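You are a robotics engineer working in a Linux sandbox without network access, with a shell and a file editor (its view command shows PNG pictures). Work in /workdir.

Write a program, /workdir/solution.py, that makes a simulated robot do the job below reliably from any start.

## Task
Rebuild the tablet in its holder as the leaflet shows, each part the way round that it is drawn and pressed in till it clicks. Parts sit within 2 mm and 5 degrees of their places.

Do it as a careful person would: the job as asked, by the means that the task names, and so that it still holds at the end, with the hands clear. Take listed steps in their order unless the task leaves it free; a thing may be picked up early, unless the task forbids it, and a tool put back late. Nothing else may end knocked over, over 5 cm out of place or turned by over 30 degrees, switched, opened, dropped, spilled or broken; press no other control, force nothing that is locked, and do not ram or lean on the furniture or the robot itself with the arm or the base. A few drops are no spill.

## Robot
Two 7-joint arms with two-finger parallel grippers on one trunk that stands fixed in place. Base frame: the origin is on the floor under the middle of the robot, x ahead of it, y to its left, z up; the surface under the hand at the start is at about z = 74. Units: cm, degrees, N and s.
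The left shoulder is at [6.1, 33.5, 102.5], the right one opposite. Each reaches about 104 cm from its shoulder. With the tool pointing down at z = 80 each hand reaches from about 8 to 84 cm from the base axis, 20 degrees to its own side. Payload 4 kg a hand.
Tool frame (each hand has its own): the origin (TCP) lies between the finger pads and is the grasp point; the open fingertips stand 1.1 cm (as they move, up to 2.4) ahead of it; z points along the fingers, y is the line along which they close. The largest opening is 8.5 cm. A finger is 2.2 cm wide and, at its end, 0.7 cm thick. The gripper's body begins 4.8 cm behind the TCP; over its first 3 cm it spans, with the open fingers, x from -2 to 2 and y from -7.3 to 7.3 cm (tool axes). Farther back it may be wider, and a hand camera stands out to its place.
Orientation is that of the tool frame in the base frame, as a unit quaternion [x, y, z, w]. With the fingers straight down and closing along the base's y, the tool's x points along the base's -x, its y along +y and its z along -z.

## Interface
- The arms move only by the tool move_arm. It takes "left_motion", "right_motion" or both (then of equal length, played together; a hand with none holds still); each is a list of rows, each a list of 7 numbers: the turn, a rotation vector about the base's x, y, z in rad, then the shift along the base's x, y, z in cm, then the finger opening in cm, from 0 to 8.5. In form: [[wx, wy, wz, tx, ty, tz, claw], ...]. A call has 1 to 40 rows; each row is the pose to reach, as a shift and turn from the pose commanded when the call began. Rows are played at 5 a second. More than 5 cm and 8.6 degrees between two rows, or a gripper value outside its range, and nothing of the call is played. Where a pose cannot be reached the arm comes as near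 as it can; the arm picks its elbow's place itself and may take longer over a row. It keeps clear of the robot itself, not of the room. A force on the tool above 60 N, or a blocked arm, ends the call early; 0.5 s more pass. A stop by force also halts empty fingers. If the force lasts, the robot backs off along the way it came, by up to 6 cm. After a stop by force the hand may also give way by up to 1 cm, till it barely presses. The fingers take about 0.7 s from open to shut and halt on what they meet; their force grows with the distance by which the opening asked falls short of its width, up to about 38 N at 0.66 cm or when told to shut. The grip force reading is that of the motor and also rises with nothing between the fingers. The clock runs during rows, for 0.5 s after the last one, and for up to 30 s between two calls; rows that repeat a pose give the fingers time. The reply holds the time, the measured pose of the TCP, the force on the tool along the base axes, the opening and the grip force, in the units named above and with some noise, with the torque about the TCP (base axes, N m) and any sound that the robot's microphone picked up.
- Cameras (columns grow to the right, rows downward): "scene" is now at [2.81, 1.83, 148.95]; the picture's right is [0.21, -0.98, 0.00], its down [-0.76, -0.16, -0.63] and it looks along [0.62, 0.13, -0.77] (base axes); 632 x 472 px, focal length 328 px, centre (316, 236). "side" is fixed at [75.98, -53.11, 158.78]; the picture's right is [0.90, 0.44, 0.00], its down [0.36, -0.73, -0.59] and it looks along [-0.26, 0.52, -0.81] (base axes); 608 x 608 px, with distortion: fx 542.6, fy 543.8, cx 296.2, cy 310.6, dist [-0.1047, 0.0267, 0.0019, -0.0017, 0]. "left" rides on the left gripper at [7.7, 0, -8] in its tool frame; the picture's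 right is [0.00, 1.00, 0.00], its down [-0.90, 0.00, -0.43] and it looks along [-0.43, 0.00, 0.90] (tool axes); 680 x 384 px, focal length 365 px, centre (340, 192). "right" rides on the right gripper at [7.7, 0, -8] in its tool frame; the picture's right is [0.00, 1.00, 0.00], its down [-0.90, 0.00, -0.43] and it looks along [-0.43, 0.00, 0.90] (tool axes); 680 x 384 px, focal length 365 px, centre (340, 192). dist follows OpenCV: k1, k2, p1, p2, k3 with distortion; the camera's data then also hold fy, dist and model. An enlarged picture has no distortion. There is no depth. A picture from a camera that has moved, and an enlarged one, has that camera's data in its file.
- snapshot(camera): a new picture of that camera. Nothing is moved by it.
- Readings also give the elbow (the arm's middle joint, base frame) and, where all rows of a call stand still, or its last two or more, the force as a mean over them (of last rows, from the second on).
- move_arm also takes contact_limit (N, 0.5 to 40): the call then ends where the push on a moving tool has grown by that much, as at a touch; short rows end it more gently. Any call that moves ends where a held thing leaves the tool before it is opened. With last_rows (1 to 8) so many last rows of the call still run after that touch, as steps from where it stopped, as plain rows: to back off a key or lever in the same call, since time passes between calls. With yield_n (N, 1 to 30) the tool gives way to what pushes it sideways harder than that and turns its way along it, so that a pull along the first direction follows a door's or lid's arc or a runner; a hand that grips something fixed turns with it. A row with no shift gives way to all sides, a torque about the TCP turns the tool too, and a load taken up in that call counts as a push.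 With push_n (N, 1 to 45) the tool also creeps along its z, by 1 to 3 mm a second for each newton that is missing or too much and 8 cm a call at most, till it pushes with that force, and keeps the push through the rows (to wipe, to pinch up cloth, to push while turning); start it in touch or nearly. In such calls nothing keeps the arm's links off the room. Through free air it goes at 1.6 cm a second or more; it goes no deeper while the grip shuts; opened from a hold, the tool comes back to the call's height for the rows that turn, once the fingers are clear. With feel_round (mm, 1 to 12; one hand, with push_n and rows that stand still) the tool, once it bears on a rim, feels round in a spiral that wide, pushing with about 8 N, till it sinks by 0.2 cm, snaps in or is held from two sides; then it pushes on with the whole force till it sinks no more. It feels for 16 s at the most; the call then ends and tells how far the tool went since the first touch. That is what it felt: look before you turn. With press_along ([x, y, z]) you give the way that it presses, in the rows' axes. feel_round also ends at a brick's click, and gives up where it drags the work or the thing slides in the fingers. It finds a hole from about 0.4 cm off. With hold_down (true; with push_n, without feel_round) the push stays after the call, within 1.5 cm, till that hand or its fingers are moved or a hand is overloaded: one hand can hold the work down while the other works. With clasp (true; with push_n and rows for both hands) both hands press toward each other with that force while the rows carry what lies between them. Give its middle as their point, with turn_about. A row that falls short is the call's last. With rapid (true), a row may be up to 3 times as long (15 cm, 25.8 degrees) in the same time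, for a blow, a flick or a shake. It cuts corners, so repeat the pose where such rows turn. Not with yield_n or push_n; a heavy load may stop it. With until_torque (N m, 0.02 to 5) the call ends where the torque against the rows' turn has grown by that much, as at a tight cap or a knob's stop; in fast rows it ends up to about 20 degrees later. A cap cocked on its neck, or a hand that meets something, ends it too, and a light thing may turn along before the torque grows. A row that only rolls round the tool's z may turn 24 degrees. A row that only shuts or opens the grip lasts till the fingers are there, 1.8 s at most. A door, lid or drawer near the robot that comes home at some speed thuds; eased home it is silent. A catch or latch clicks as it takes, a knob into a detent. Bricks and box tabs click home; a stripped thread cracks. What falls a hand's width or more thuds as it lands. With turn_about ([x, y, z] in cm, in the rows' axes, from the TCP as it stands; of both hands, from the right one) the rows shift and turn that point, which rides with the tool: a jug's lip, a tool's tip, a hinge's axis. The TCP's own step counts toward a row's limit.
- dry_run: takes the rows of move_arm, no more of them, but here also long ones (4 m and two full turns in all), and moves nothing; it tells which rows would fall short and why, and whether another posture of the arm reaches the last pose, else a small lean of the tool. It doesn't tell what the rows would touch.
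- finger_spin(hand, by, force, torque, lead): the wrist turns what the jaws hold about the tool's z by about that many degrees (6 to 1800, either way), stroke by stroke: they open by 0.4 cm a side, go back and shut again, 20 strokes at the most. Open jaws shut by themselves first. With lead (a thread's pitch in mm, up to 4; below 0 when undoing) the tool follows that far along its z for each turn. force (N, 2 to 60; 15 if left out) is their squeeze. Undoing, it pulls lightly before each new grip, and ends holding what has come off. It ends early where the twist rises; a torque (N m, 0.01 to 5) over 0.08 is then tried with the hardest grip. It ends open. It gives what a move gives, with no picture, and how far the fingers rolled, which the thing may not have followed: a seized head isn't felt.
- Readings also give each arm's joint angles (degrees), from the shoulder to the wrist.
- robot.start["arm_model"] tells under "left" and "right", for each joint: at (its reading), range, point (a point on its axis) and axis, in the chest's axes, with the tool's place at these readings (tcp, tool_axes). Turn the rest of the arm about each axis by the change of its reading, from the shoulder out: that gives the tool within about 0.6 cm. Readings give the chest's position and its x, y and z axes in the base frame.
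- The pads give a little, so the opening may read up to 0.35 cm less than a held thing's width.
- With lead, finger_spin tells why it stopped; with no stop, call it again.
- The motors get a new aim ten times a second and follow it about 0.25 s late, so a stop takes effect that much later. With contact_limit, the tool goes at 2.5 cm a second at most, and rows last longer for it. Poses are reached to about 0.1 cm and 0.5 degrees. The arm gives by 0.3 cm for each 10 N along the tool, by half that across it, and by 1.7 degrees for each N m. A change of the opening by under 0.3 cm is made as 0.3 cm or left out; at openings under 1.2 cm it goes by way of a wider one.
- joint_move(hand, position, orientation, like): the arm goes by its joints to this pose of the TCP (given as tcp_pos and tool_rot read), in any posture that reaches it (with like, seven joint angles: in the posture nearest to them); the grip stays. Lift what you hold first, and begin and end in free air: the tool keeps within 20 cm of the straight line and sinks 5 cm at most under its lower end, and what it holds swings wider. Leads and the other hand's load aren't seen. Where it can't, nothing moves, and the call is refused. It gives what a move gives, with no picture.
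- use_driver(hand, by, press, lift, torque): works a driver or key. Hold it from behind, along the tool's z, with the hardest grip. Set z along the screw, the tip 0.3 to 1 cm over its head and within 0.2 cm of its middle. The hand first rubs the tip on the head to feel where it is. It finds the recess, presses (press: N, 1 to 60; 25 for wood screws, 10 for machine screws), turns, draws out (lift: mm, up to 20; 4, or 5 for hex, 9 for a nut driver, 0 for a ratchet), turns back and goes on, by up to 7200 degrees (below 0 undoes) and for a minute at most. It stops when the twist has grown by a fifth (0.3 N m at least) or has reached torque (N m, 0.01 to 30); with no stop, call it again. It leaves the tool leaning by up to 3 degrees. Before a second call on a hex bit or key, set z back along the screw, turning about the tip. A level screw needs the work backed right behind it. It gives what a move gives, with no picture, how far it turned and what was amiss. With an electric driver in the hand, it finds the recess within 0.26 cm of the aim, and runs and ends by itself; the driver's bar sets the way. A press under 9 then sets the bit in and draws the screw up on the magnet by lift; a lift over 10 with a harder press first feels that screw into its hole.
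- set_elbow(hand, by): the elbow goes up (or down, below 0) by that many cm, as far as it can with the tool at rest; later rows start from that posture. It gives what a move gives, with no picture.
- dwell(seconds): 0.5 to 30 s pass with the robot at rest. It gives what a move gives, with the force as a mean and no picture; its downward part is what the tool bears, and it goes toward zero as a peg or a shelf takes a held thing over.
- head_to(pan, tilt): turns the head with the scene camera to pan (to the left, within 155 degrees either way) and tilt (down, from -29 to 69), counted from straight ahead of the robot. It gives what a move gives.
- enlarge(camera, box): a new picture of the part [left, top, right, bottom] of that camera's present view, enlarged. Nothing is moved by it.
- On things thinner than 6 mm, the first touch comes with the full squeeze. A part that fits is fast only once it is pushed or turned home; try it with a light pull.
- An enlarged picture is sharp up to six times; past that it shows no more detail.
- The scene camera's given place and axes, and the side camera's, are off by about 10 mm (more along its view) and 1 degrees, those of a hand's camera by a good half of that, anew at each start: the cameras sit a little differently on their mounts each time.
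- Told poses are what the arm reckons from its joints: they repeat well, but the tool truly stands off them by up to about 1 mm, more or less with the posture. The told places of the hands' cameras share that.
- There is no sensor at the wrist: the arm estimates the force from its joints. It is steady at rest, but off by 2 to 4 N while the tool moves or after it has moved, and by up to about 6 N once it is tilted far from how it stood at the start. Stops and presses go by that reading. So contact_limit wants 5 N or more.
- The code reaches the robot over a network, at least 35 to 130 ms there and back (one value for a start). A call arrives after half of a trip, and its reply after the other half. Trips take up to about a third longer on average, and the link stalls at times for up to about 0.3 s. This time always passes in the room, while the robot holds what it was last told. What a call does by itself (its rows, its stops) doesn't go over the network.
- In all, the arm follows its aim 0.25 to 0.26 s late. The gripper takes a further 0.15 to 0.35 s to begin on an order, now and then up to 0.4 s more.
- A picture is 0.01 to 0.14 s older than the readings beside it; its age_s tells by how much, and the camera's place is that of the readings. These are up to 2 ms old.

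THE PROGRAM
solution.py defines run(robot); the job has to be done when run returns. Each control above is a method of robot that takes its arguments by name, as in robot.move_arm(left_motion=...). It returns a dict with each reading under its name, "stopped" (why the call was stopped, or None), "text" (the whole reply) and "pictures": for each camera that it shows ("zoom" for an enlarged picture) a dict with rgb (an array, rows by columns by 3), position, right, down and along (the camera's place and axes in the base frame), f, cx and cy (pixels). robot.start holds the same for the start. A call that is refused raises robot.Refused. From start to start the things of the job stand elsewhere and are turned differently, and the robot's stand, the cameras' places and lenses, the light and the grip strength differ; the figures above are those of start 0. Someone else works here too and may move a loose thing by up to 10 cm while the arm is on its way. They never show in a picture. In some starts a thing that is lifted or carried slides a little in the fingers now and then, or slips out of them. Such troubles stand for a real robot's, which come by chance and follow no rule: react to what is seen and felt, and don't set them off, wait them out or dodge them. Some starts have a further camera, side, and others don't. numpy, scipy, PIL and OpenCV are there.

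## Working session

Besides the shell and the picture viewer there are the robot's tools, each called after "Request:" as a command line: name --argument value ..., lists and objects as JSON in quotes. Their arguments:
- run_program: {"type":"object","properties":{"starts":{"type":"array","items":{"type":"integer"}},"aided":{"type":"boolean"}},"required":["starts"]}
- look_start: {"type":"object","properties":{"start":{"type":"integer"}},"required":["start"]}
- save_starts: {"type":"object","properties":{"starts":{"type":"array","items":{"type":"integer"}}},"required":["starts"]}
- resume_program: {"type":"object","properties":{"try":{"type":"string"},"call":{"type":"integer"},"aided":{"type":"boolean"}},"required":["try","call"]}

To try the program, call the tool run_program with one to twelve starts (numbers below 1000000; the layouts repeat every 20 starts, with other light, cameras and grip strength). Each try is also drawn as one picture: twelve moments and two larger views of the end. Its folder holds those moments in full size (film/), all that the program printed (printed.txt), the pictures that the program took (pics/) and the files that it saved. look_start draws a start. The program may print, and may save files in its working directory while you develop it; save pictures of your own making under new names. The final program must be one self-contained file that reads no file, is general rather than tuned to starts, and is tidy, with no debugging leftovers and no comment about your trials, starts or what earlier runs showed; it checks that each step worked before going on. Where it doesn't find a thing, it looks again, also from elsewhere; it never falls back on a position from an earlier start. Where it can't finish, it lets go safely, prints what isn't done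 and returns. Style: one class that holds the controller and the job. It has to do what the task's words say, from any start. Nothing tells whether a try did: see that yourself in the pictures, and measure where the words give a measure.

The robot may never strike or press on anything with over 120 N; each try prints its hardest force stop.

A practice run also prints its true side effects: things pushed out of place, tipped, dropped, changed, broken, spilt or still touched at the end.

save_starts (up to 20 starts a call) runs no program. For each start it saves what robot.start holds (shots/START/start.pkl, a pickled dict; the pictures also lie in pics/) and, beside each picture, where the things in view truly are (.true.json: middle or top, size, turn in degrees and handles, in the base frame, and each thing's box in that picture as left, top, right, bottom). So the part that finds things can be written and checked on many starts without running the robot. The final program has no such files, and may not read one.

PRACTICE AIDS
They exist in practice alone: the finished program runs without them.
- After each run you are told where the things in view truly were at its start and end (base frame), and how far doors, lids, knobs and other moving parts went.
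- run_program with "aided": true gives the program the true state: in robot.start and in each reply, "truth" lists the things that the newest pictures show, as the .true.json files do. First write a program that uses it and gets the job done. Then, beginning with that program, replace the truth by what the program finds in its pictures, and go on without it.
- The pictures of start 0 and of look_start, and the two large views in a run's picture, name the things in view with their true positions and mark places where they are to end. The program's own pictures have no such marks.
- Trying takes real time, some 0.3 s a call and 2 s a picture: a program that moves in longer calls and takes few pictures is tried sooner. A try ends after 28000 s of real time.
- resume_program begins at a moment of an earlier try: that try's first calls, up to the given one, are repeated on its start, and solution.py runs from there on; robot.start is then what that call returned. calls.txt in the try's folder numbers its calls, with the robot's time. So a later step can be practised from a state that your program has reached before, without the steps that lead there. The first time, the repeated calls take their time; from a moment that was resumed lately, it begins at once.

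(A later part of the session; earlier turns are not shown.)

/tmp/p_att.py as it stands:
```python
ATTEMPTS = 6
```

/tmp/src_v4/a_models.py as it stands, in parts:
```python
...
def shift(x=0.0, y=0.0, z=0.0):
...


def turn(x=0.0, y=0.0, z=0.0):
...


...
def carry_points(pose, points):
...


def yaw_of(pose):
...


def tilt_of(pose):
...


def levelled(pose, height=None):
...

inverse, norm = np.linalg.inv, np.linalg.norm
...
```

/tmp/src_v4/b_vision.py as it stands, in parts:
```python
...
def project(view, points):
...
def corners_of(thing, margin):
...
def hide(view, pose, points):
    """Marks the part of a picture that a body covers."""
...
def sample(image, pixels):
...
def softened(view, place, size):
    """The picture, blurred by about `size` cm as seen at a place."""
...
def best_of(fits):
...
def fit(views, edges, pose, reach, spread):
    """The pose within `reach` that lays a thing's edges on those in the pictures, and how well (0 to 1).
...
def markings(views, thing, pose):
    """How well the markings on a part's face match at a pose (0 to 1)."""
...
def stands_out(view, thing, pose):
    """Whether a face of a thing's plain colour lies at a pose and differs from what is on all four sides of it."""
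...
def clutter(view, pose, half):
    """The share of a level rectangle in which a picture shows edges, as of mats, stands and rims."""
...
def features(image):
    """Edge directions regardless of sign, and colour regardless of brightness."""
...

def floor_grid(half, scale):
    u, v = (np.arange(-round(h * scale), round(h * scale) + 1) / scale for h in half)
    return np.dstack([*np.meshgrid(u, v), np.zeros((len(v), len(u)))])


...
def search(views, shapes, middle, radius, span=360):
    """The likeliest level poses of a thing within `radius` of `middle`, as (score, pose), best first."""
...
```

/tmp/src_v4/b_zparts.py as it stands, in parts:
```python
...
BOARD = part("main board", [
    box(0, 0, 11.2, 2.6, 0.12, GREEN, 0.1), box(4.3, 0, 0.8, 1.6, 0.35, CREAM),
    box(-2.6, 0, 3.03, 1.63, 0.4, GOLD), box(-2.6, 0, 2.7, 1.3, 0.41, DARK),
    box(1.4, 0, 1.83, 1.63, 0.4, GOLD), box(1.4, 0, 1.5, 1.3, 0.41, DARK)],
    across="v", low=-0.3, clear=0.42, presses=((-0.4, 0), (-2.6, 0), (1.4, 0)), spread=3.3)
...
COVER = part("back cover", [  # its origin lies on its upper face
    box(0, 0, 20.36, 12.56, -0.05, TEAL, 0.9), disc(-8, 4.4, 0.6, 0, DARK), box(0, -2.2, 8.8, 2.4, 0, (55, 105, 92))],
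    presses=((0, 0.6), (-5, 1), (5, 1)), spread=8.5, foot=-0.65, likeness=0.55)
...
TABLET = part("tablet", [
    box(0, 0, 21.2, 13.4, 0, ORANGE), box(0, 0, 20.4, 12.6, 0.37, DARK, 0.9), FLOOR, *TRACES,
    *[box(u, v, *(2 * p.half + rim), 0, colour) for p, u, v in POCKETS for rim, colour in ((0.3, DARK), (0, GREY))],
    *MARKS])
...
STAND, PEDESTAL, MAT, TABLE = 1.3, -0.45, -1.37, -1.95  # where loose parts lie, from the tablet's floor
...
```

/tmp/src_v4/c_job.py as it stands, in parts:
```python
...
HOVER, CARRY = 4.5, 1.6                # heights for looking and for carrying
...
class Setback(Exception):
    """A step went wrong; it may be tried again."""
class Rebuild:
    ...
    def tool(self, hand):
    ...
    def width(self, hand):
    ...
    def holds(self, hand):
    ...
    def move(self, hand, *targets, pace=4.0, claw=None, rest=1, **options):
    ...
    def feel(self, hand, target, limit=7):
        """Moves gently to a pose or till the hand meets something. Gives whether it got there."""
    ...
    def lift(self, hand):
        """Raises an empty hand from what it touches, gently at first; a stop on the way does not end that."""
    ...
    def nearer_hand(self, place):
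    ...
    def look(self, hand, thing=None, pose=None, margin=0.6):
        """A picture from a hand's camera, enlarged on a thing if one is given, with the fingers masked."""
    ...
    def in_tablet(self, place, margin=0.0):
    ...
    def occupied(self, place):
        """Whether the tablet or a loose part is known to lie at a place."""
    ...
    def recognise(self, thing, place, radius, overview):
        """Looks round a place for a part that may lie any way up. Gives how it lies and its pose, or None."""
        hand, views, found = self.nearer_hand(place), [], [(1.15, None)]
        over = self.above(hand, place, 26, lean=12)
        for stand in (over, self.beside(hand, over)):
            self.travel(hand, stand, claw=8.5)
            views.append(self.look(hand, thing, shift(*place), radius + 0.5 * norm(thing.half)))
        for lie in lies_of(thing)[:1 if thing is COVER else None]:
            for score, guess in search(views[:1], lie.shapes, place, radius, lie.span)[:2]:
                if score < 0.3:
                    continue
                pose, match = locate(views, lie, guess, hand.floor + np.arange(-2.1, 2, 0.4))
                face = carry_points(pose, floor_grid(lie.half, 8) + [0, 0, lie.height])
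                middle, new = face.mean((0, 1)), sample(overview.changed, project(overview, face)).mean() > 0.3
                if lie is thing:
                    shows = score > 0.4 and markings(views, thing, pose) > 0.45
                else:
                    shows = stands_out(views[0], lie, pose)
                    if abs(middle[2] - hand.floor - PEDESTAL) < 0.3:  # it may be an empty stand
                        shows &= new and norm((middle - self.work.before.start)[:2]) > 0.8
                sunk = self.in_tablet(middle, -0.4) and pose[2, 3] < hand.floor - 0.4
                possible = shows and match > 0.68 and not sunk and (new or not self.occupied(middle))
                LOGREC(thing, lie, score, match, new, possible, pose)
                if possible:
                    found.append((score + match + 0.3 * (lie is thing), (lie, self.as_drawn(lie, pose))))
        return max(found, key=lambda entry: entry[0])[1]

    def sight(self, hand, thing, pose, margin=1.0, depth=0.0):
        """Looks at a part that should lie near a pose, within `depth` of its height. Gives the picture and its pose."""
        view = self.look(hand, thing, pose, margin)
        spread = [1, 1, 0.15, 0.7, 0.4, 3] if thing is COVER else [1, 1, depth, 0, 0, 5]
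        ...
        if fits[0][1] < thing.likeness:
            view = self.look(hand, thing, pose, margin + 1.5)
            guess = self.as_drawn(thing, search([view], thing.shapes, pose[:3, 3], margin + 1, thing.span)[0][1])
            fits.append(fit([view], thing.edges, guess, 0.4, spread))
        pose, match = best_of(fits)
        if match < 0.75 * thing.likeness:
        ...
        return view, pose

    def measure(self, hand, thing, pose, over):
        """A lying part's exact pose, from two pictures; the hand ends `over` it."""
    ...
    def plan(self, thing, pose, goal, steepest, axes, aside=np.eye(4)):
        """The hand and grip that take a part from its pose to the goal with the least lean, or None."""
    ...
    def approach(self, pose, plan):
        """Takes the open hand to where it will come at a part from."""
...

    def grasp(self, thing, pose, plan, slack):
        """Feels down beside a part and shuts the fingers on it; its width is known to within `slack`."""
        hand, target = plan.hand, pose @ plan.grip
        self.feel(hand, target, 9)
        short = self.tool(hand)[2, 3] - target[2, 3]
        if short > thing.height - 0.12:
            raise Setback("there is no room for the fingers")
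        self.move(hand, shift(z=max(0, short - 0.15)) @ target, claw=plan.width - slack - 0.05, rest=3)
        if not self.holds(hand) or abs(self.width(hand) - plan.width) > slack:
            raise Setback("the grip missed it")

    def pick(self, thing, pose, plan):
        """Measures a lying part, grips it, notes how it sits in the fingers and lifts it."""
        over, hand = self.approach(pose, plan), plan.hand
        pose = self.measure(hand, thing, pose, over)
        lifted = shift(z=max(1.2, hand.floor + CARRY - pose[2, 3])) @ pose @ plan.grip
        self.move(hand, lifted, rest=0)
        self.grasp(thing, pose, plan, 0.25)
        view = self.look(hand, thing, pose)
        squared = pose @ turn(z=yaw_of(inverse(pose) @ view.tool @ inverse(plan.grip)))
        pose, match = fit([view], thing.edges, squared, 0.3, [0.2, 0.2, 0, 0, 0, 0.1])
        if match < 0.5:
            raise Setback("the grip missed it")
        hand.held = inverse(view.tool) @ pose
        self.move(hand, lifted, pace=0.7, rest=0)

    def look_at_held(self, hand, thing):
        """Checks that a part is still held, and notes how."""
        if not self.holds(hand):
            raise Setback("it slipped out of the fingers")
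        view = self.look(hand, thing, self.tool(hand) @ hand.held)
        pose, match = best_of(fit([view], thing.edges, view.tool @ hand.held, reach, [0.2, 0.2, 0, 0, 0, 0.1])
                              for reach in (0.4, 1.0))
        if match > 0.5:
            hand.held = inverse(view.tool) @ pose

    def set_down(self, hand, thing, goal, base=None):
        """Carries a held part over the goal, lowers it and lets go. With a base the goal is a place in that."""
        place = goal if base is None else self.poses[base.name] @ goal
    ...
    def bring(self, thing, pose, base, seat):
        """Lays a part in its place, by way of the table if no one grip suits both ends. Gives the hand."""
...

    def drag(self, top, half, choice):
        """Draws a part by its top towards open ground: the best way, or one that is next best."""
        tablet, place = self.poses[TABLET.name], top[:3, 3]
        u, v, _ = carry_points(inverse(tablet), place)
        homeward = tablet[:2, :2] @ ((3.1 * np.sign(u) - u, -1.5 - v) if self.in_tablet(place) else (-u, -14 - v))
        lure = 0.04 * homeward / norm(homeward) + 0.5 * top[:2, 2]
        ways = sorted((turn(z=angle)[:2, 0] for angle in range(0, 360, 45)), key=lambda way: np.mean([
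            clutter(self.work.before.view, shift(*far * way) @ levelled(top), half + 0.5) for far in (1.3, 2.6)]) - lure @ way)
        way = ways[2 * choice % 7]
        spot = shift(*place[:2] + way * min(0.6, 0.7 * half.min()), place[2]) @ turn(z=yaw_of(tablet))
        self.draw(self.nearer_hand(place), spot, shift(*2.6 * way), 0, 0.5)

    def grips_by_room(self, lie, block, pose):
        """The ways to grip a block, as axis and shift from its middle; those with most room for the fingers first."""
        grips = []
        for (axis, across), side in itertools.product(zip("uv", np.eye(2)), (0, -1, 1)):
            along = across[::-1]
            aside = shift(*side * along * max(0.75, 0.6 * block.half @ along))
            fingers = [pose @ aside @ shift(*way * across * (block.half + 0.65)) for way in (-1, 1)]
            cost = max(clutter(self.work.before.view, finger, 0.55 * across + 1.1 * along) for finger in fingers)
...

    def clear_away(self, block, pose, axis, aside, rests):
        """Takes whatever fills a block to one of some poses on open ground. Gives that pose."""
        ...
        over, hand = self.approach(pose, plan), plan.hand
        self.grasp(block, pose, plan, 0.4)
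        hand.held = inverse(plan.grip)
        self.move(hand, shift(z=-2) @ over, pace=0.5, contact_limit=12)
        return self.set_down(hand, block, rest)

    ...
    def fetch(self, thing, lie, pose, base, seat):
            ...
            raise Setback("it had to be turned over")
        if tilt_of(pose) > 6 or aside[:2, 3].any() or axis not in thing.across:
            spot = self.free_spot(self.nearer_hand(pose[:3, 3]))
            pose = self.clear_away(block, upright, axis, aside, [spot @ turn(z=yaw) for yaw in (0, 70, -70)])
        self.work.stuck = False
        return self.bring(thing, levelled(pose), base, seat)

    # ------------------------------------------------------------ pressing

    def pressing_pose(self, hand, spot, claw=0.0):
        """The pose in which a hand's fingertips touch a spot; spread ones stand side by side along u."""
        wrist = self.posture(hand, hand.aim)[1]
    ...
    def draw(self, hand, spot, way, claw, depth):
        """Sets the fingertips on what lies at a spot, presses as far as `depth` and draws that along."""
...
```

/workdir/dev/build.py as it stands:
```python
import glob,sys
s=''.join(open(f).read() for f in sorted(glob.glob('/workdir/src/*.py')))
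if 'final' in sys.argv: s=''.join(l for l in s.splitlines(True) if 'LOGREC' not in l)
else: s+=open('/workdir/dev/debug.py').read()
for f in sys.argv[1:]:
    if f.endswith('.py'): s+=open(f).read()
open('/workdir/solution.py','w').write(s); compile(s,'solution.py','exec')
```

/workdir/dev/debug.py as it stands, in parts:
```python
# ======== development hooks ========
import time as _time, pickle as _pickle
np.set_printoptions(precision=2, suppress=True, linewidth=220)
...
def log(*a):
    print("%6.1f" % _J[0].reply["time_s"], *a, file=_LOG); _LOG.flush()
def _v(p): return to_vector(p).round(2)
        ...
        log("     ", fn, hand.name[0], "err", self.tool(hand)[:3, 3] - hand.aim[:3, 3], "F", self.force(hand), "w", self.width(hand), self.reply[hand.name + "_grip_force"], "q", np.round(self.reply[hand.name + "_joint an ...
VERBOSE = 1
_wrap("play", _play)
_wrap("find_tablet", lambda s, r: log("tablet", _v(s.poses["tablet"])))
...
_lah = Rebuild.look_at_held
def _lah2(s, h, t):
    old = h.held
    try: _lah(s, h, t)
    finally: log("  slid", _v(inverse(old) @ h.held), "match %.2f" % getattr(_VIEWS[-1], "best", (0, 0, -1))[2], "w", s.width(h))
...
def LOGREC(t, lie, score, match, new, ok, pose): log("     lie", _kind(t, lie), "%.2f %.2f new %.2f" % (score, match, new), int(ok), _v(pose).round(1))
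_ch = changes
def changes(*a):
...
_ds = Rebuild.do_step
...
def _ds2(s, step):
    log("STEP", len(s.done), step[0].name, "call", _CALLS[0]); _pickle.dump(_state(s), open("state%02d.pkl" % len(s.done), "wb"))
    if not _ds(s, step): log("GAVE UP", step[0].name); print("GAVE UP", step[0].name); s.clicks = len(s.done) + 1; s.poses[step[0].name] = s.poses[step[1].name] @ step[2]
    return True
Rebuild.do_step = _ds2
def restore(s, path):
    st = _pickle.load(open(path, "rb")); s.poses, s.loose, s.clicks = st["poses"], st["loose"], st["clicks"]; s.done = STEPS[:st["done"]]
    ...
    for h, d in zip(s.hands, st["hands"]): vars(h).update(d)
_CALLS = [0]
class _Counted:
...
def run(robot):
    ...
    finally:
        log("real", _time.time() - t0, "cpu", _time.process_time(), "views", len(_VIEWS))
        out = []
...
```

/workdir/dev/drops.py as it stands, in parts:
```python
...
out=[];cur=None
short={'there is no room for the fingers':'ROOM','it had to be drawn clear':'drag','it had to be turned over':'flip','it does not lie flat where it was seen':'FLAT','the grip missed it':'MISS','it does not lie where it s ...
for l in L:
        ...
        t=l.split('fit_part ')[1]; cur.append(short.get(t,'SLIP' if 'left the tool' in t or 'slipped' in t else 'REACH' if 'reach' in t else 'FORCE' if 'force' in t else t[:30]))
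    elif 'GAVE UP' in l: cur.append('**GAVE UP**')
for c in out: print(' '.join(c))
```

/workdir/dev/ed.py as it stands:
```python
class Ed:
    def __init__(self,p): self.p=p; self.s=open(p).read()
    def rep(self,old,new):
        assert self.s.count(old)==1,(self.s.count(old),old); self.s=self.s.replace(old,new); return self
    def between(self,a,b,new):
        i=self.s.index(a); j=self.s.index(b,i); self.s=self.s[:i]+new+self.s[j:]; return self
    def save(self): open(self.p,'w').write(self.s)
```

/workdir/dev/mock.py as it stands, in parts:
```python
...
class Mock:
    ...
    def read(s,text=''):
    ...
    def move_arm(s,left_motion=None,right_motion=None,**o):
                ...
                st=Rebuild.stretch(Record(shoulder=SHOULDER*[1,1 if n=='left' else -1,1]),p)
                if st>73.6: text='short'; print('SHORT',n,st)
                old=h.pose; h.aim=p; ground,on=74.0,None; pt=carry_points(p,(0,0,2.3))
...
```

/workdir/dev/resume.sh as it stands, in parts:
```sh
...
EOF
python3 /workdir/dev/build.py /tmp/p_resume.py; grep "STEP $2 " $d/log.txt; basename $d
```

View /workdir/dev/a.png

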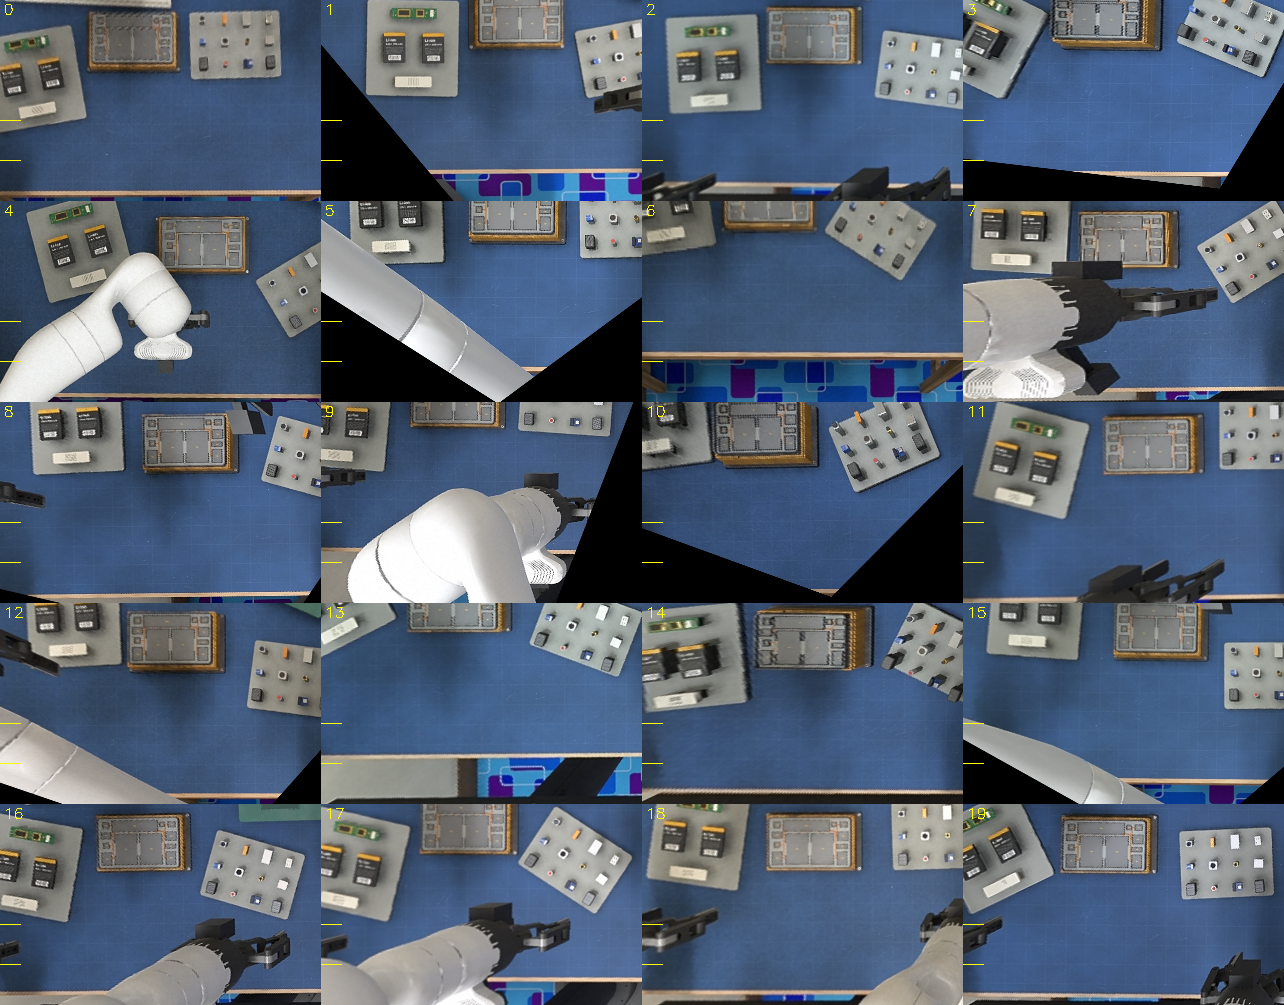

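```bash
cd /workdir
python3 - <<'EOF'
exec(open('dev/ed.py').read())
v=Ed('src/b_vision.py')
v.rep('''def floor_grid(half, scale):''','''def comes_along(before, after, thing, pose):
    """Whether what lies round a part has risen with the hand from one picture to the next."""
    grid = floor_grid(thing.half + 2.5, 8)
    ground, rise = carry_points(pose, grid), after.tool @ inverse(before.tool)

    def edges(view, points):
        pixels = project(view, points)
        clear = cv2.erode(sample(view.clear, pixels), np.ones((5, 5))) > 0.99
        return features(sample(softened(view, pose[:3, 3], 0.06), pixels))[0] * clear[..., None]

    hide(before, pose, corners_of(thing, 0.25))
    hide(after, rise @ pose, corners_of(thing, 0.25))
    stayed, rose = (np.sum(edges(before, ground) * edges(after, points))
                    for points in (ground, carry_points(rise, ground)))
    LOGRISE(stayed, rose)
    return rose > 1.5 * stayed + 10


def floor_grid(half, scale):''').save()
j=Ed('src/c_job.py')
j.between('''                if lie is thing:
                    shows = score''','''                LOGREC''','''                by_stand = norm((middle - self.work.before.start)[:2])
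                if lie is thing:
                    shows = score > 0.4 and markings(views, thing, pose) > 0.45
                else:
                    shows = stands_out(views[0], lie, pose)
                    if abs(middle[2] - hand.floor - PEDESTAL) < 0.3:  # it may be an empty stand
                        shows &= new and by_stand > 0.8
                ground = 0 if self.in_tablet(middle, -0.4) else MAT if by_stand < 2.2 else TABLE
                possible = (shows and match > 0.68 and pose[2, 3] + lie.foot > hand.floor + ground - 0.4
                            and (new or not self.occupied(middle)))
''')
j.between('''            view = self.look(hand, thing, pose, margin + 1.5)''','''        pose, match = best_of(fits)''','''            radius = margin + 1 + 0.3 * thing.half.max()
            view = self.look(hand, thing, pose, radius + 0.5)
            for _, guess in search([view], thing.shapes, pose[:3, 3], radius, thing.span)[:3]:
                turned = (yaw_of(guess) - yaw_of(pose) + thing.span / 2) % thing.span - thing.span / 2
                if abs(turned) < 50:
                    guess = levelled(shift(*guess[:3, 3]) @ turn(z=yaw_of(pose) + turned))
                    fits.append(fit([view], thing.edges, guess, 0.4, spread))
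                    break
''')
j.between('''    def grasp(self''','''    def look_at_held''','''    def grasp(self, thing, pose, plan, slack):
        """Feels down beside a part, whose width is known to within `slack`, grips it and lifts it a little.

        Gives the picture taken before the lift.
        """
        hand, target = plan.hand, pose @ plan.grip
        self.feel(hand, target, 9)
        short, opening = self.tool(hand)[2, 3] - target[2, 3], hand.claw
        if short > thing.height + 2 * slack - 0.6:
            raise Setback("there is no room for the fingers")
        for height in max(0, short - 0.15), short + 0.27:  # the second is clear of the rims of the pockets
            self.move(hand, shift(z=height) @ target, claw=opening, rest=0)
            self.move(hand, hand.aim, claw=plan.width - slack - 0.05, rest=3)
            if not self.holds(hand) or abs(self.width(hand) - plan.width) > slack:
                break
            low, view = hand.aim, self.look(hand, thing, pose, 2.5)
            hand.held = inverse(view.tool) @ pose
            self.move(hand, shift(z=0.8) @ self.tool(hand), pace=0.4)
            if not comes_along(view, self.look(hand, thing, pose, 2.5), thing, pose):
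                return
            self.move(hand, low, pace=0.3)
            self.move(hand, low, claw=opening, rest=3)
            hand.held = None
        raise Setback("the grip missed it")

    def pick(self, thing, pose, plan):
        """Measures a lying part, grips it, lifts it and notes how it sits in the fingers."""
        over, hand = self.approach(pose, plan), plan.hand
        pose = self.measure(hand, thing, pose, over)
        lifted = shift(z=max(1.2, hand.floor + CARRY - pose[2, 3])) @ pose @ plan.grip
        self.move(hand, lifted, rest=0)
        self.grasp(thing, pose, plan, 0.25)
        hand.held = hand.held @ turn(z=-yaw_of(plan.grip @ hand.held))
        if not self.look_at_held(hand, thing):
            raise Setback("the grip missed it")
        self.move(hand, lifted, pace=0.7, rest=0)

''')
j.save()
EOF
grep -n "def look_at_held" -A 11 src/c_job.py
```

```text
558:    def look_at_held(self, hand, thing):
559-        """Checks that a part is still held, and notes how."""
560-        if not self.holds(hand):
561-            raise Setback("it slipped out of the fingers")
562-        view = self.look(hand, thing, self.tool(hand) @ hand.held)
563-        pose, match = best_of(fit([view], thing.edges, view.tool @ hand.held, reach, [0.2, 0.2, 0, 0, 0, 0.1])
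564-                              for reach in (0.4, 1.0))
565-        if match > 0.5:
566-            hand.held = inverse(view.tool) @ pose
567-
568-    def set_down(self, hand, thing, goal, base=None):
569-        """Carries a held part over the goal, lowers it and lets go. With a base the goal is a place in that."""
```

```bash
cd /workdir && python3 - <<'EOF'
exec(open('dev/ed.py').read())
j=Ed('src/c_job.py')
j.between('''    def grasp(self''','''    def pick(self''','''    def grasp(self, thing, pose, plan, slack):
        """Feels down beside a part whose size is known to within `slack`, grips it and lifts it, and it alone."""
        hand, target = plan.hand, pose @ plan.grip
        self.feel(hand, target, 9)
        short, opening = self.tool(hand)[2, 3] - target[2, 3], hand.claw
        if short > thing.height + slack - 0.37:
            raise Setback("there is no room for the fingers")
        for height in max(0, short - 0.15), short + 0.27:  # the second is clear of the pockets' rims
            self.move(hand, shift(z=height) @ target, claw=plan.width - slack - 0.05, rest=3)
            if not self.holds(hand) or abs(self.width(hand) - plan.width) > slack:
                break
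            before = self.look(hand)
            hand.held = inverse(before.tool) @ pose
            self.move(hand, shift(z=short + 0.9) @ target, pace=0.45)
            if not comes_along(before, self.look(hand), thing, pose):
                return
            self.move(hand, shift(z=height) @ target, pace=0.3)
            self.move(hand, hand.aim, claw=opening, rest=3)
            hand.held = None
        raise Setback("the grip missed it")

''')
j.between('''    def look_at_held''','''    def set_down''','''    def look_at_held(self, hand, thing):
        """Checks that a part is still held, and notes how. Gives whether it could be seen."""
        if not self.holds(hand):
            raise Setback("it slipped out of the fingers")
        view = self.look(hand, thing, self.tool(hand) @ hand.held)
        pose, match = best_of(fit([view], thing.edges, view.tool @ hand.held, reach, [0.2, 0.2, 0, 0, 0, 0.1])
                              for reach in (0.4, 1.0))
        if match > 0.5:
            hand.held = inverse(view.tool) @ pose
        return match > 0.5

''')
j.between('''    def drag(self''','''    def grips_by_room''','''    def drag(self, top, half, choice):
        """Moves a part towards open ground: drawn by its top or swept along, the best way or one that is next best."""
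        tablet, place = self.poses[TABLET.name], top[:3, 3]
        u, v, _ = carry_points(inverse(tablet), place)
        homeward = tablet[:2, :2] @ ((3.1 * np.sign(u) - u, -1.5 - v) if self.in_tablet(place) else (-u, -14 - v))
        lure = 0.04 * homeward / norm(homeward) + 0.5 * top[:2, 2]

        def cost(way):
            stations = [shift(*far * way) @ levelled(top) for far in (1.3, 2.6)]
            return np.mean([clutter(self.work.before.view, station, half + 0.5) for station in stations]) - lure @ way

        way = sorted((turn(z=angle)[:2, 0] for angle in range(0, 360, 45)), key=cost)[2 * choice % 7]
        ahead, sink = min(0.6, 0.7 * half.min()), 0
        if choice % 2 and not self.in_tablet(place) and half.max() < 3:
            ahead, sink = -half.max() - 1.3, 0.3
        spot = shift(*place[:2] + ahead * way, place[2] - sink) @ turn(z=yaw_of(tablet))
        self.draw(self.nearer_hand(place), spot, shift(*(2.6 - min(0, ahead)) * way), 0, 0.5)

''')
j.rep('''        self.grasp(block, pose, plan, 0.4)
        hand.held = inverse(plan.grip)
        self.move(hand, shift(z=-2) @ over, pace=0.5, contact_limit=12)
''','''        self.grasp(block, pose, plan, 0.55)
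        self.move(hand, shift(z=-2) @ over, pace=0.5)
''')
j.rep('''        if tilt_of(pose) > 6 or aside[:2, 3].any() or axis not in thing.across:
            spot''','''        self.work.stuck = False
        if tilt_of(pose) > 6 or aside[:2, 3].any() or axis not in thing.across:
            if thing is BOARD:  # it is too thin to be taken up again from the table
                place = self.poses[base.name] @ seat
                self.clear_away(block, upright, axis, aside, [place @ shift(z=0.4), place @ shift(0, -5, 0.3)])
                raise Setback("it had to be laid on the tablet")
            spot''')
j.rep('''        self.work.stuck = False
        return self.bring(thing, levelled''','''        return self.bring(thing, levelled''')
j.save()
d=Ed('dev/debug.py')
d.rep('''_ch = changes''','''def LOGRISE(stayed, rose): log("  rise: stayed %.0f rose %.0f" % (stayed, rose), "ALONG" * int(rose > 1.5 * stayed + 10))
_ch = changes''')
d.rep('''    try: _lah(s, h, t)''','''    try: return _lah(s, h, t)''')
d.rep('''if not _ds(s, step): log("GAVE UP", step[0].name); print("GAVE UP", step[0].name); s.clicks''','''if not _ds(s, step):
        log("GAVE UP", step[0].name); print("GAVE UP", step[0].name)
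        if step[0] in (BOARD, COVER) or STOP_AT_FAILURE: return False
        s.clicks''')
d.rep("VERBOSE = 1\n","VERBOSE = 1; STOP_AT_FAILURE = False\n")
d.rep('''_CALLS = [0]''','''def print(*a): _PRINTED.append(" ".join(map(str, a)))
_PRINTED = []
_CALLS = [0]''')
d.rep('''        log("real"''','''        import builtins; builtins.print(len(_PRINTED), "lines;", [l for l in _PRINTED if "GAVE" in l or "CRASH" in l], _PRINTED[-1:])
        log("real"''')
d.save()
b=Ed('dev/build.py'); b.rep("'LOGREC' not in l","'LOGR' not in l").save()
EOF
sed -i "s/'it had to be turned over':'flip'/'it had to be turned over':'flip','it had to be laid on the tablet':'laid','it does not sit right in its place':'SIT','it is not to be seen':'UNSEEN'/; s/    elif 'GAVE UP' in l/    elif 'ALONG' in l: cur.append('ALONG')\n    elif 'GAVE UP' in l/" dev/drops.py
python3 dev/build.py /tmp/p_att.py; (timeout 500 python3 dev/mock.py 0 slip=4 row=10 lie=1 last=5 2>&1 | tail -8) & (timeout 500 python3 dev/mock.py 13 slip=1 row=12 last=4 2>&1 | tail -8) ; wait; grep "rise\|fit_part\|held" /tmp/mock0/log.txt | head -20;  grep "rise\|fit_part\|held" /tmp/mock13/log.txt | head
```

```text
Traceback (most recent call last):
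  File "/workdir/dev/mock.py", line 92, in <module>
    m=Mock(int(sys.argv[1])); 'last' in F and STEPS.__setitem__(slice(int(F['last']),-3),[]); run(m); print('seated',sum(p.seated for p in m.parts),'of',len(m.parts),'t',m.t)
                                                                                              ~~~^^^
  File "solution.py", line 1575, in run
  File "solution.py", line 1452, in log
TypeError: print() got an unexpected keyword argument 'file'

Traceback (most recent call last):
  File "/workdir/dev/mock.py", line 92, in <module>
    m=Mock(int(sys.argv[1])); 'last' in F and STEPS.__setitem__(slice(int(F['last']),-3),[]); run(m); print('seated',sum(p.seated for p in m.parts),'of',len(m.parts),'t',m.t)
                                                                                              ~~~^^^
  File "solution.py", line 1575, in run
  File "solution.py", line 1452, in log
TypeError: print() got an unexpected keyword argument 'file'
```

```bash
cd /workdir && python3 - <<'EOF'
exec(open('dev/ed.py').read())
d=Ed('dev/debug.py')
d.rep('''    print("%6.1f" % _J''','''    builtins.print("%6.1f" % _J''').rep("import builtins; builtins.print(len","builtins.print(len").rep("import time as _time,","import builtins, time as _time,").save()
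m=Ed('dev/mock.py'); m.rep("run(m); print('seated'","run(m); print=builtins.print; print(*_PRINTED,sep='\\n'); print('seated'").rep("print('SHORT'","builtins.print('SHORT'").save()
EOF
python3 dev/build.py /tmp/p_att.py; (timeout 500 python3 dev/mock.py 0 slip=4 row=10 lie=1 last=5 2>&1 | tail -8) & (timeout 500 python3 dev/mock.py 13 slip=1 row=12 last=4 2>&1 | tail -8) ; wait; grep "rise\|fit_part\|held" /tmp/mock0/log.txt | head -20;  grep "rise\|fit_part\|held" /tmp/mock13/log.txt | head
```

```text
3 lines; [] ['The tablet is rebuilt.']
main board: it slipped out of the fingers
main board: the grip missed it
The tablet is rebuilt.
seated 7 of 17 t 512.7999999999856
large camera: it is not to be seen
large camera: it is not to be seen
large camera: it is not to be seen
large camera: it is not to be seen
large camera: it is not to be seen
GAVE UP large camera
The tablet is rebuilt.
seated 7 of 17 t 568.5999999999931
  67.0   rise: stayed 0 rose 0 
  67.9   held [ 0.  0.  0. -0.  0.  0.] match 1.00 w 2.6170281606039087
 104.3   rise: stayed 0 rose 0 
 105.2   held [ 0.01  0.01  0.   -0.    0.    0.  ] match 1.00 w 3.4060566070851217
 143.8   rise: stayed 0 rose 0 
 144.7   held [-0.01  0.01  0.   -0.   -0.    0.  ] match 1.00 w 2.0061511459152337
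 185.9   rise: stayed 0 rose 0 
 186.8   held [-0.    0.01  0.    0.   -0.   -0.  ] match 1.00 w 1.0999999999999999
 189.7   !! fit_part it slipped out of the fingers
 232.4   !! fit_part it is not to be seen
 271.8   !! fit_part it is not to be seen
 311.2   !! fit_part it is not to be seen
 350.6   !! fit_part it is not to be seen
 390.0   !! fit_part it is not to be seen
 405.6   rise: stayed 0 rose 0 
 406.5   held [-0.01  0.    0.   -0.   -0.   -0.  ] match 1.00 w 1.0030512267267733
 506.4   rise: stayed 0 rose 0 
 507.3   held [ 0.01 -0.01  0.    0.    0.   -0.02] match 1.00 w 2.6134611402404007
 544.5   rise: stayed 0 rose 0 
 545.4   held [-0.    0.02  0.    0.   -0.   -0.  ] match 1.00 w 2.0021669786475993
  66.2   rise: stayed 0 rose 0 
  67.1   held [-0.01  0.    0.    0.    0.    0.02] match 1.00 w 2.6458916849263447
  70.6   !! fit_part it slipped out of the fingers
  90.3   !! fit_part the grip missed it
 114.6   rise: stayed 46 rose 59 
 115.9   held [-0.03  0.   -0.1   0.    0.    0.01] match 1.00 w 2.642476853453301
 157.2   rise: stayed 0 rose 0 
 158.1   held [ 0.01 -0.    0.    0.    0.    0.  ] match 1.00 w 3.4061624432604964
 184.6   rise: stayed 0 rose 0 
 185.9   held [-0.01 -0.   -0.03 -0.    0.    0.  ] match 1.00 w 3.4076187692295226
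```

```bash
cd /workdir && python3 dev/build.py dev/p_drop.py && rm -rf /tmp/src_v5 && cp -r src /tmp/src_v5
```

```text
(no output)
```

Request:
run_program --starts '[121,126,133,137]' --aided true

```text
start 121: the program ran to its end; ended at 4757 s after 3007 calls; force stops 2, the hardest at 60 N; side effects: none; picture: runs/035_start121/film.png
truly, at the start (base frame, cm): main board middle [66.3, 23.0, 75.7], turned -91.0 degrees; large camera middle [59.7, -21.0, 75.8], turned -83.0 degrees; small camera middle [56.1, -33.0, 75.8], turned -83.0 degrees; card reader middle [62.6, -37.5, 75.7], turned 13.0 degrees; vibration motor middle [49.6, -28.5, 75.7], turned -78.0 degrees; headphone socket middle [54.1, -22.0, 75.8], turned -77.0 degrees; charging board middle [50.6, -34.0, 75.7], turned -78.0 degrees; antenna module middle [60.7, -26.5, 75.7], turned 10.0 degrees; loudspeaker middle [48.6, -23.0, 75.8], turned -79.0 degrees; loudspeaker middle [51.6, -39.5, 75.8], turned -77.0 degrees; tablet battery middle [57.8, 28.0, 75.7], turned -90.0 degrees; tablet battery middle [57.6, 18.4, 75.7], turned -90.0 degrees; wide shield middle [61.6, -32.0, 75.7], turned 11.0 degrees; small shield middle [57.1, -38.5, 75.7], turned -83.0 degrees; back cover middle [78.3, -28.9, 77.0], turned -114.0 degrees; camera window middle [55.1, -27.5, 75.7], turned -82.0 degrees
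truly, at the end (base frame, cm): main board middle [69.2, -2.1, 76.2], turned -90.0 degrees; large camera middle [69.4, 5.1, 76.3], turned 91.0 degrees; small camera middle [69.5, -8.9, 76.2], turned 0.0 degrees; card reader middle [66.9, 5.1, 76.2], turned 90.0 degrees; vibration motor middle [64.5, 5.1, 76.2], turned -27.0 degrees; headphone socket middle [69.5, -11.3, 76.2], turned -88.0 degrees; charging board middle [63.4, -17.1, 76.4], turned -157.0 degrees; antenna module middle [64.1, -10.9, 76.2], turned -90.0 degrees; loudspeaker middle [61.2, -10.9, 76.3], turned -90.0 degrees; loudspeaker middle [67.8, -10.2, 76.5], turned -179.0 degrees; tablet battery middle [63.5, -6.0, 76.2], turned -90.0 degrees; tablet battery middle [63.5, 0.2, 76.2], turned -90.0 degrees; wide shield middle [69.2, 0.5, 76.3], turned -90.0 degrees; small shield middle [69.2, -3.5, 76.3], turned -90.0 degrees; back cover middle [65.1, -2.9, 76.7], turned -89.0 degrees; camera window middle [51.0, -4.8, 74.2], turned -104.0 degrees
75 lines; ['GAVE UP charging board', 'GAVE UP loudspeaker', 'GAVE UP back cover'] ['Not fitted: back cover, white plate, camera window']

start 126: the program ran to its end; ended at 3734 s after 2318 calls; force stops 0; side effects: none; picture: runs/035_start126/film.png
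truly, at the start (base frame, cm): main board middle [77.4, 39.7, 75.7], turned -81.0 degrees; large camera middle [73.0, -11.7, 75.8], turned -125.0 degrees; small camera middle [62.2, -18.2, 75.8], turned -126.0 degrees; card reader middle [63.9, -25.9, 75.7], turned -29.0 degrees; vibration motor middle [60.5, -10.5, 75.7], turned -121.0 degrees; headphone socket middle [68.2, -8.7, 75.8], turned -120.0 degrees; charging board middle [57.5, -15.2, 75.7], turned -121.0 degrees; antenna module middle [70.0, -16.5, 75.7], turned -33.0 degrees; loudspeaker middle [63.5, -5.7, 75.8], turned -122.0 degrees; loudspeaker middle [54.5, -19.9, 75.8], turned -119.0 degrees; tablet battery middle [68.2, 43.1, 75.7], turned -80.0 degrees; tablet battery middle [69.6, 33.6, 75.7], turned -80.0 degrees; wide shield middle [67.0, -21.2, 75.7], turned -32.0 degrees; small shield middle [59.2, -22.9, 75.7], turned -125.0 degrees; back cover middle [96.5, -13.5, 77.0], turned -114.0 degrees; camera window middle [65.2, -13.5, 75.7], turned -125.0 degrees
truly, at the end (base frame, cm): main board middle [74.2, 12.8, 76.2], turned -90.0 degrees; large camera middle [74.4, 20.0, 76.3], turned -90.0 degrees; small camera middle [71.5, -0.7, 74.3], turned 151.0 degrees; card reader middle [71.9, 20.0, 76.2], turned -90.0 degrees; vibration motor middle [69.5, 20.0, 76.2], turned 125.0 degrees; headphone socket middle [74.5, 3.6, 76.2], turned -90.0 degrees; charging board middle [71.6, 3.8, 76.2], turned -90.0 degrees; antenna module middle [69.1, 4.0, 76.2], turned -90.0 degrees; loudspeaker middle [66.2, 20.0, 76.3], turned -90.0 degrees; loudspeaker middle [66.2, 4.0, 76.3], turned -90.0 degrees; tablet battery middle [68.5, 8.9, 76.2], turned -90.0 degrees; tablet battery middle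 [68.5, 15.1, 76.2], turned -91.0 degrees; wide shield middle [74.2, 15.4, 76.3], turned -90.0 degrees; small shield middle [74.2, 11.4, 76.3], turned -90.0 degrees; back cover middle [70.0, 12.0, 76.6], turned -90.0 degrees; camera window middle [64.1, -12.5, 75.5], turned -124.0 degrees
51 lines; ['GAVE UP small camera', 'GAVE UP camera window'] ['The tablet is rebuilt.']

start 133: the program ran to its end; ended at 2306 s after 1523 calls; force stops 0; side effects: none; picture: runs/035_start133/film.png
truly, at the start (base frame, cm): main board middle [78.6, 41.5, 75.7], turned -62.0 degrees; large camera middle [71.8, -17.2, 75.8], turned -114.0 degrees; small camera middle [62.6, -25.7, 75.8], turned -114.0 degrees; card reader middle [65.8, -32.9, 75.7], turned -18.0 degrees; vibration motor middle [59.4, -18.5, 75.7], turned -109.0 degrees; headphone socket middle [66.6, -15.2, 75.8], turned -108.0 degrees; charging board middle [57.4, -23.7, 75.7], turned -109.0 degrees; antenna module middle [69.8, -22.5, 75.7], turned -21.0 degrees; loudspeaker middle [61.4, -13.2, 75.8], turned -110.0 degrees; loudspeaker middle [55.4, -28.9, 75.8], turned -108.0 degrees; tablet battery middle [68.7, 41.8, 75.7], turned -61.0 degrees; tablet battery middle [73.2, 33.3, 75.7], turned -61.0 degrees; wide shield middle [67.8, -27.7, 75.7], turned -20.0 degrees; small shield middle [60.6, -30.9, 75.7], turned -114.0 degrees; back cover middle [91.7, -22.3, 77.0], turned -75.0 degrees; camera window middle [64.6, -20.5, 75.7], turned -113.0 degrees
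truly, at the end (base frame, cm): main board middle [74.2, 7.8, 76.2], turned -90.0 degrees; large camera middle [74.4, 15.0, 76.3], turned -90.0 degrees; small camera middle [74.5, 1.0, 76.2], turned -90.0 degrees; card reader middle [71.9, 15.0, 76.2], turned -90.0 degrees; vibration motor middle [69.5, 15.0, 76.2], turned -12.0 degrees; headphone socket middle [74.5, -1.4, 76.2], turned -89.0 degrees; charging board middle [71.6, -1.2, 76.2], turned -89.0 degrees; antenna module middle [69.1, -1.0, 76.2], turned -90.0 degrees; loudspeaker middle [66.2, -1.0, 76.3], turned -90.0 degrees; loudspeaker middle [66.2, 15.0, 76.3], turned -89.0 degrees; tablet battery middle [68.5, 3.9, 76.2], turned -90.0 degrees; tablet battery middle [68.5, 10.1, 76.2], turned -90.0 degrees; wide shield middle [74.2, 10.4, 76.3], turned -90.0 degrees; small shield middle [74.2, 6.4, 76.3], turned -90.0 degrees; back cover middle [70.0, 7.0, 76.6], turned -90.0 degrees; camera window middle [74.5, 15.0, 77.0], turned -90.0 degrees
26 lines; [] ['The tablet is rebuilt.']

start 137: the program ran to its end; ended at 2796 s after 1631 calls; force stops 0; side effects: none; picture: runs/035_start137/film.png
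truly, at the start (base frame, cm): main board middle [63.4, 33.2, 75.7], turned -102.0 degrees; large camera middle [65.9, -15.3, 75.8], turned -126.0 degrees; small camera middle [55.1, -21.6, 75.8], turned -126.0 degrees; card reader middle [56.7, -29.3, 75.7], turned -30.0 degrees; vibration motor middle [53.4, -13.9, 75.7], turned -121.0 degrees; headphone socket middle [61.2, -12.2, 75.8], turned -120.0 degrees; charging board middle [50.4, -18.5, 75.7], turned -121.0 degrees; antenna module middle [62.8, -20.0, 75.7], turned -34.0 degrees; loudspeaker middle [56.5, -9.2, 75.8], turned -122.0 degrees; loudspeaker middle [47.3, -23.2, 75.8], turned -120.0 degrees; tablet battery middle [56.1, 39.8, 75.7], turned -101.0 degrees; tablet battery middle [54.0, 30.4, 75.7], turned -101.0 degrees; wide shield middle [59.8, -24.6, 75.7], turned -32.0 degrees; small shield middle [52.0, -26.3, 75.7], turned -126.0 degrees; back cover middle [79.1, -18.5, 77.0], turned -92.0 degrees; camera window middle [58.1, -16.9, 75.7], turned -126.0 degrees
truly, at the end (base frame, cm): main board middle [69.2, 7.8, 76.2], turned -90.0 degrees; large camera middle [69.4, 15.0, 76.3], turned 90.0 degrees; small camera middle [69.5, 1.0, 76.2], turned 91.0 degrees; card reader middle [66.9, 15.0, 76.2], turned -90.0 degrees; vibration motor middle [64.5, 15.0, 76.2], turned 116.0 degrees; headphone socket middle [69.5, -1.4, 76.2], turned -90.0 degrees; charging board middle [66.6, -1.2, 76.2], turned -90.0 degrees; antenna module middle [64.1, -1.0, 76.2], turned -90.0 degrees; loudspeaker middle [61.2, 15.0, 76.3], turned -89.0 degrees; loudspeaker middle [61.2, -1.0, 76.3], turned -90.0 degrees; tablet battery middle [63.5, 3.9, 76.2], turned -90.0 degrees; tablet battery middle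 [63.5, 10.1, 76.2], turned -90.0 degrees; wide shield middle [69.2, 10.4, 76.3], turned -90.0 degrees; small shield middle [69.2, 6.4, 76.3], turned 90.0 degrees; back cover middle [65.0, 7.0, 76.6], turned -90.0 degrees; camera window middle [69.4, 15.0, 77.0], turned -89.0 degrees
30 lines; [] ['The tablet is rebuilt.']
```

```bash
cd /workdir; for s in 121 126 133 137; do echo == $s; python3 dev/drops.py 35:$s | cut -c1-200 | awk 'NF>8'; done; grep -h "rise:" runs/035_*/log.txt | awk '{printf "%s/%s%s ", $4,$6,$7}'
```

```text
== 121
3 large camera @406: (p0)   - - down flip up
4 small camera @580: (p25)  70.1,-9.8,76.4,-29,156 down MISS down flip down flip down flip up
5 vibration motor @933: (p0)  56.6,-13.8,74.2,12,180 down flip up
6 card reader @1086: (p48)  69.2,-24.5,74.2,83,180 down flip up
7 antenna @1267: (p31)  64.2,-25.1,74.6,-18,18 up MISS down ROOM down drag up MISS up MISS up drag - - - up ROOM - - up ROOM - - - up drag - - - up ROOM - - - up
8 charging board @1750: (p0)  58.8,-21.8,75.5,-130,56 - - - FORCE - - - - CLICK - - - - unknown-drag - - - - unknown-drag - - - - unknown-drag - - - - unknown-drag - - - - unknown-drag - - - - unknown
9 headphone socket @2359: WHERE 57.5,-21.1,75.8,-91,0 - - - up (p0)  down flip up
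10 loudspeaker @2590: WHERE REACH REACH REACH 73.6,-11.7,74.6,16,12,67.7,-10.2,76.5,-179,180 - MISS up FLAT up ALONG (p34)  - edge WHERE - - - - unknown-drag - - - - unknown-drag - - - edge ROOM - - -
11 loudspeaker @3009: ROOM 73.6,-11.7,74.6,16,12,67.6,-10.2,76.5,-179,180 - - up (p0)  up
12 battery @3192: (p49)  57.8,28,75.7,-90,0,65.8,0.1,76.5,-88,5 up MISS up MISS up drag up
14 back cover @3504: FORCE 78.3,-28.9,77,-114,0 - CLICK up CLICK - - up CLICK - up CLICK - up CLICK - up CLICK - up CLICK - up CLICK - up CLICK - up CLICK - up CLICK **GAVE UP**
== 126
0 main board @103: (p0)  76.3,29.2,74.8,-84,0 up laid up STUCK
1 wide shield @264: (p44)  63.4,-16.1,74.8,-28,180 down flip up
4 small camera @666: (p0)  71.6,-0.9,74.3,150,180 - down MISS down MISS down drag down MISS down ROOM down drag down ROOM down ROOM down drag down MISS down MISS **GAVE UP**
6 card reader @1169: (p0)  62.8,-21.6,74.8,-29,0 up WHERE up
7 antenna @1316: (p0)  69.3,-8.1,75.1,-83,54 down flip down flip up
8 charging board @1632: (p0)  58.1,-14,75.6,-120,45 - - -
16 camera window @2816: WHERE 64.1,-12.5,75.5,-124,53 - UNSEEN - - - unknown-drag - - - - UNSEEN - - - - unknown-drag - UNSEEN - - - - UNSEEN - - - - unknown-drag - UNSEEN - - - - unknown-drag - - UNS
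== 133
0 main board @108: (p0)  75.2,16.6,76.5,-83,0 up laid up STUCK up MISS up STUCK up MISS up
9 headphone socket @1246: (p0)  66.6,-15.2,75.8,-105,0 - - edge MISS -
11 loudspeaker @1516: (p33)  69.6,-9.8,75.1,-59,90,66.2,15,76.3,-89,0 - - - - unknown-drag down flip up
== 137
1 wide shield @225: (p35)  66.6,-7.5,74.2,-11,0 up MISS up
2 small shield @363: (p0)  64.3,-6.3,74.2,-169,180 down flip up
3 large camera @557: (p32)  77.7,13.3,74.7,-90,90 edge MISS edge MISS - - - - unknown-drag - - - edge MISS edge MISS - - - edge drag - - - - unknown-drag up
5 vibration motor @1174: (p54)  56.3,-13.6,75.2,43,90 edge flip up
6 card reader @1367: (p46)  57.6,-19.8,74.8,8,180 down flip up
16 camera window @2481: (p54)  62,-16.9,75.6,153,90 edge flip down flip up
131/71 46/38 440/374 93/78 9/11 395/282 40/25 90/39 17/33 8/11 3/2 10/9 193/157 2/6 3/1 0/1 7/7 3/4 3/2 9/11 158/116 3/4 9/5 153/32 47/3 5/10 5/2 153/86 31/13 3/2 78/68 93/59 91/77 160/90 154/67 3/5 3/3 49/87ALONG 62/87 19/2 36/48 167/122 65/43 85/69 569/542 447/390 91/78 53/50 466/329 144/66 294/217 229/142 210/96 6/10 6/8 16/12 69/57 17/16 57/28 7/7 7/8 33/19 106/40 164/56 113/61 7/5 9/12 110/66 1/2 4/4 2/3 53/42 4/3 61/60 58/25 23/18 83/75 56/24 4/8 83/63 309/256 6/4 69/45 161/98 6/3 66/70 97/89 9/36ALONG 9/22 36/24 115/82 211/178 194/120 11/6 120/80 242/234 114/87 8/8 63/58 146/83 64/39 38/37 7/8 90/101 3/4 12/11 237/95 7/6 157/62 82/52 10/6 164/93 11/13 66/59 97/43 12/12 60/54 82/70 5/8 55/43 182/130 69/53 49/34 3/4 8/6 98/139 351/292 46/34 90/123 191/184 45/33 111/90 13/10 10/8 31/24 8/6 116/69 62/56 52/32 47/44 349/272 2/5 8/8 100/48 210/96 10/7 26/23 4/4 30/13 64/34 10/5 5/6 156/64 119/59 1/2 7/7 20/20 242/164 13/12 142/95 16/10 53/27 32/11 71/59 68/34 34/37 64/34 120/72 7/5 106/71 527/364 31/23 91/72 251/202 102/69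 173/136 14/14 43/15 9/7 5/4 3/6 60/47 
```

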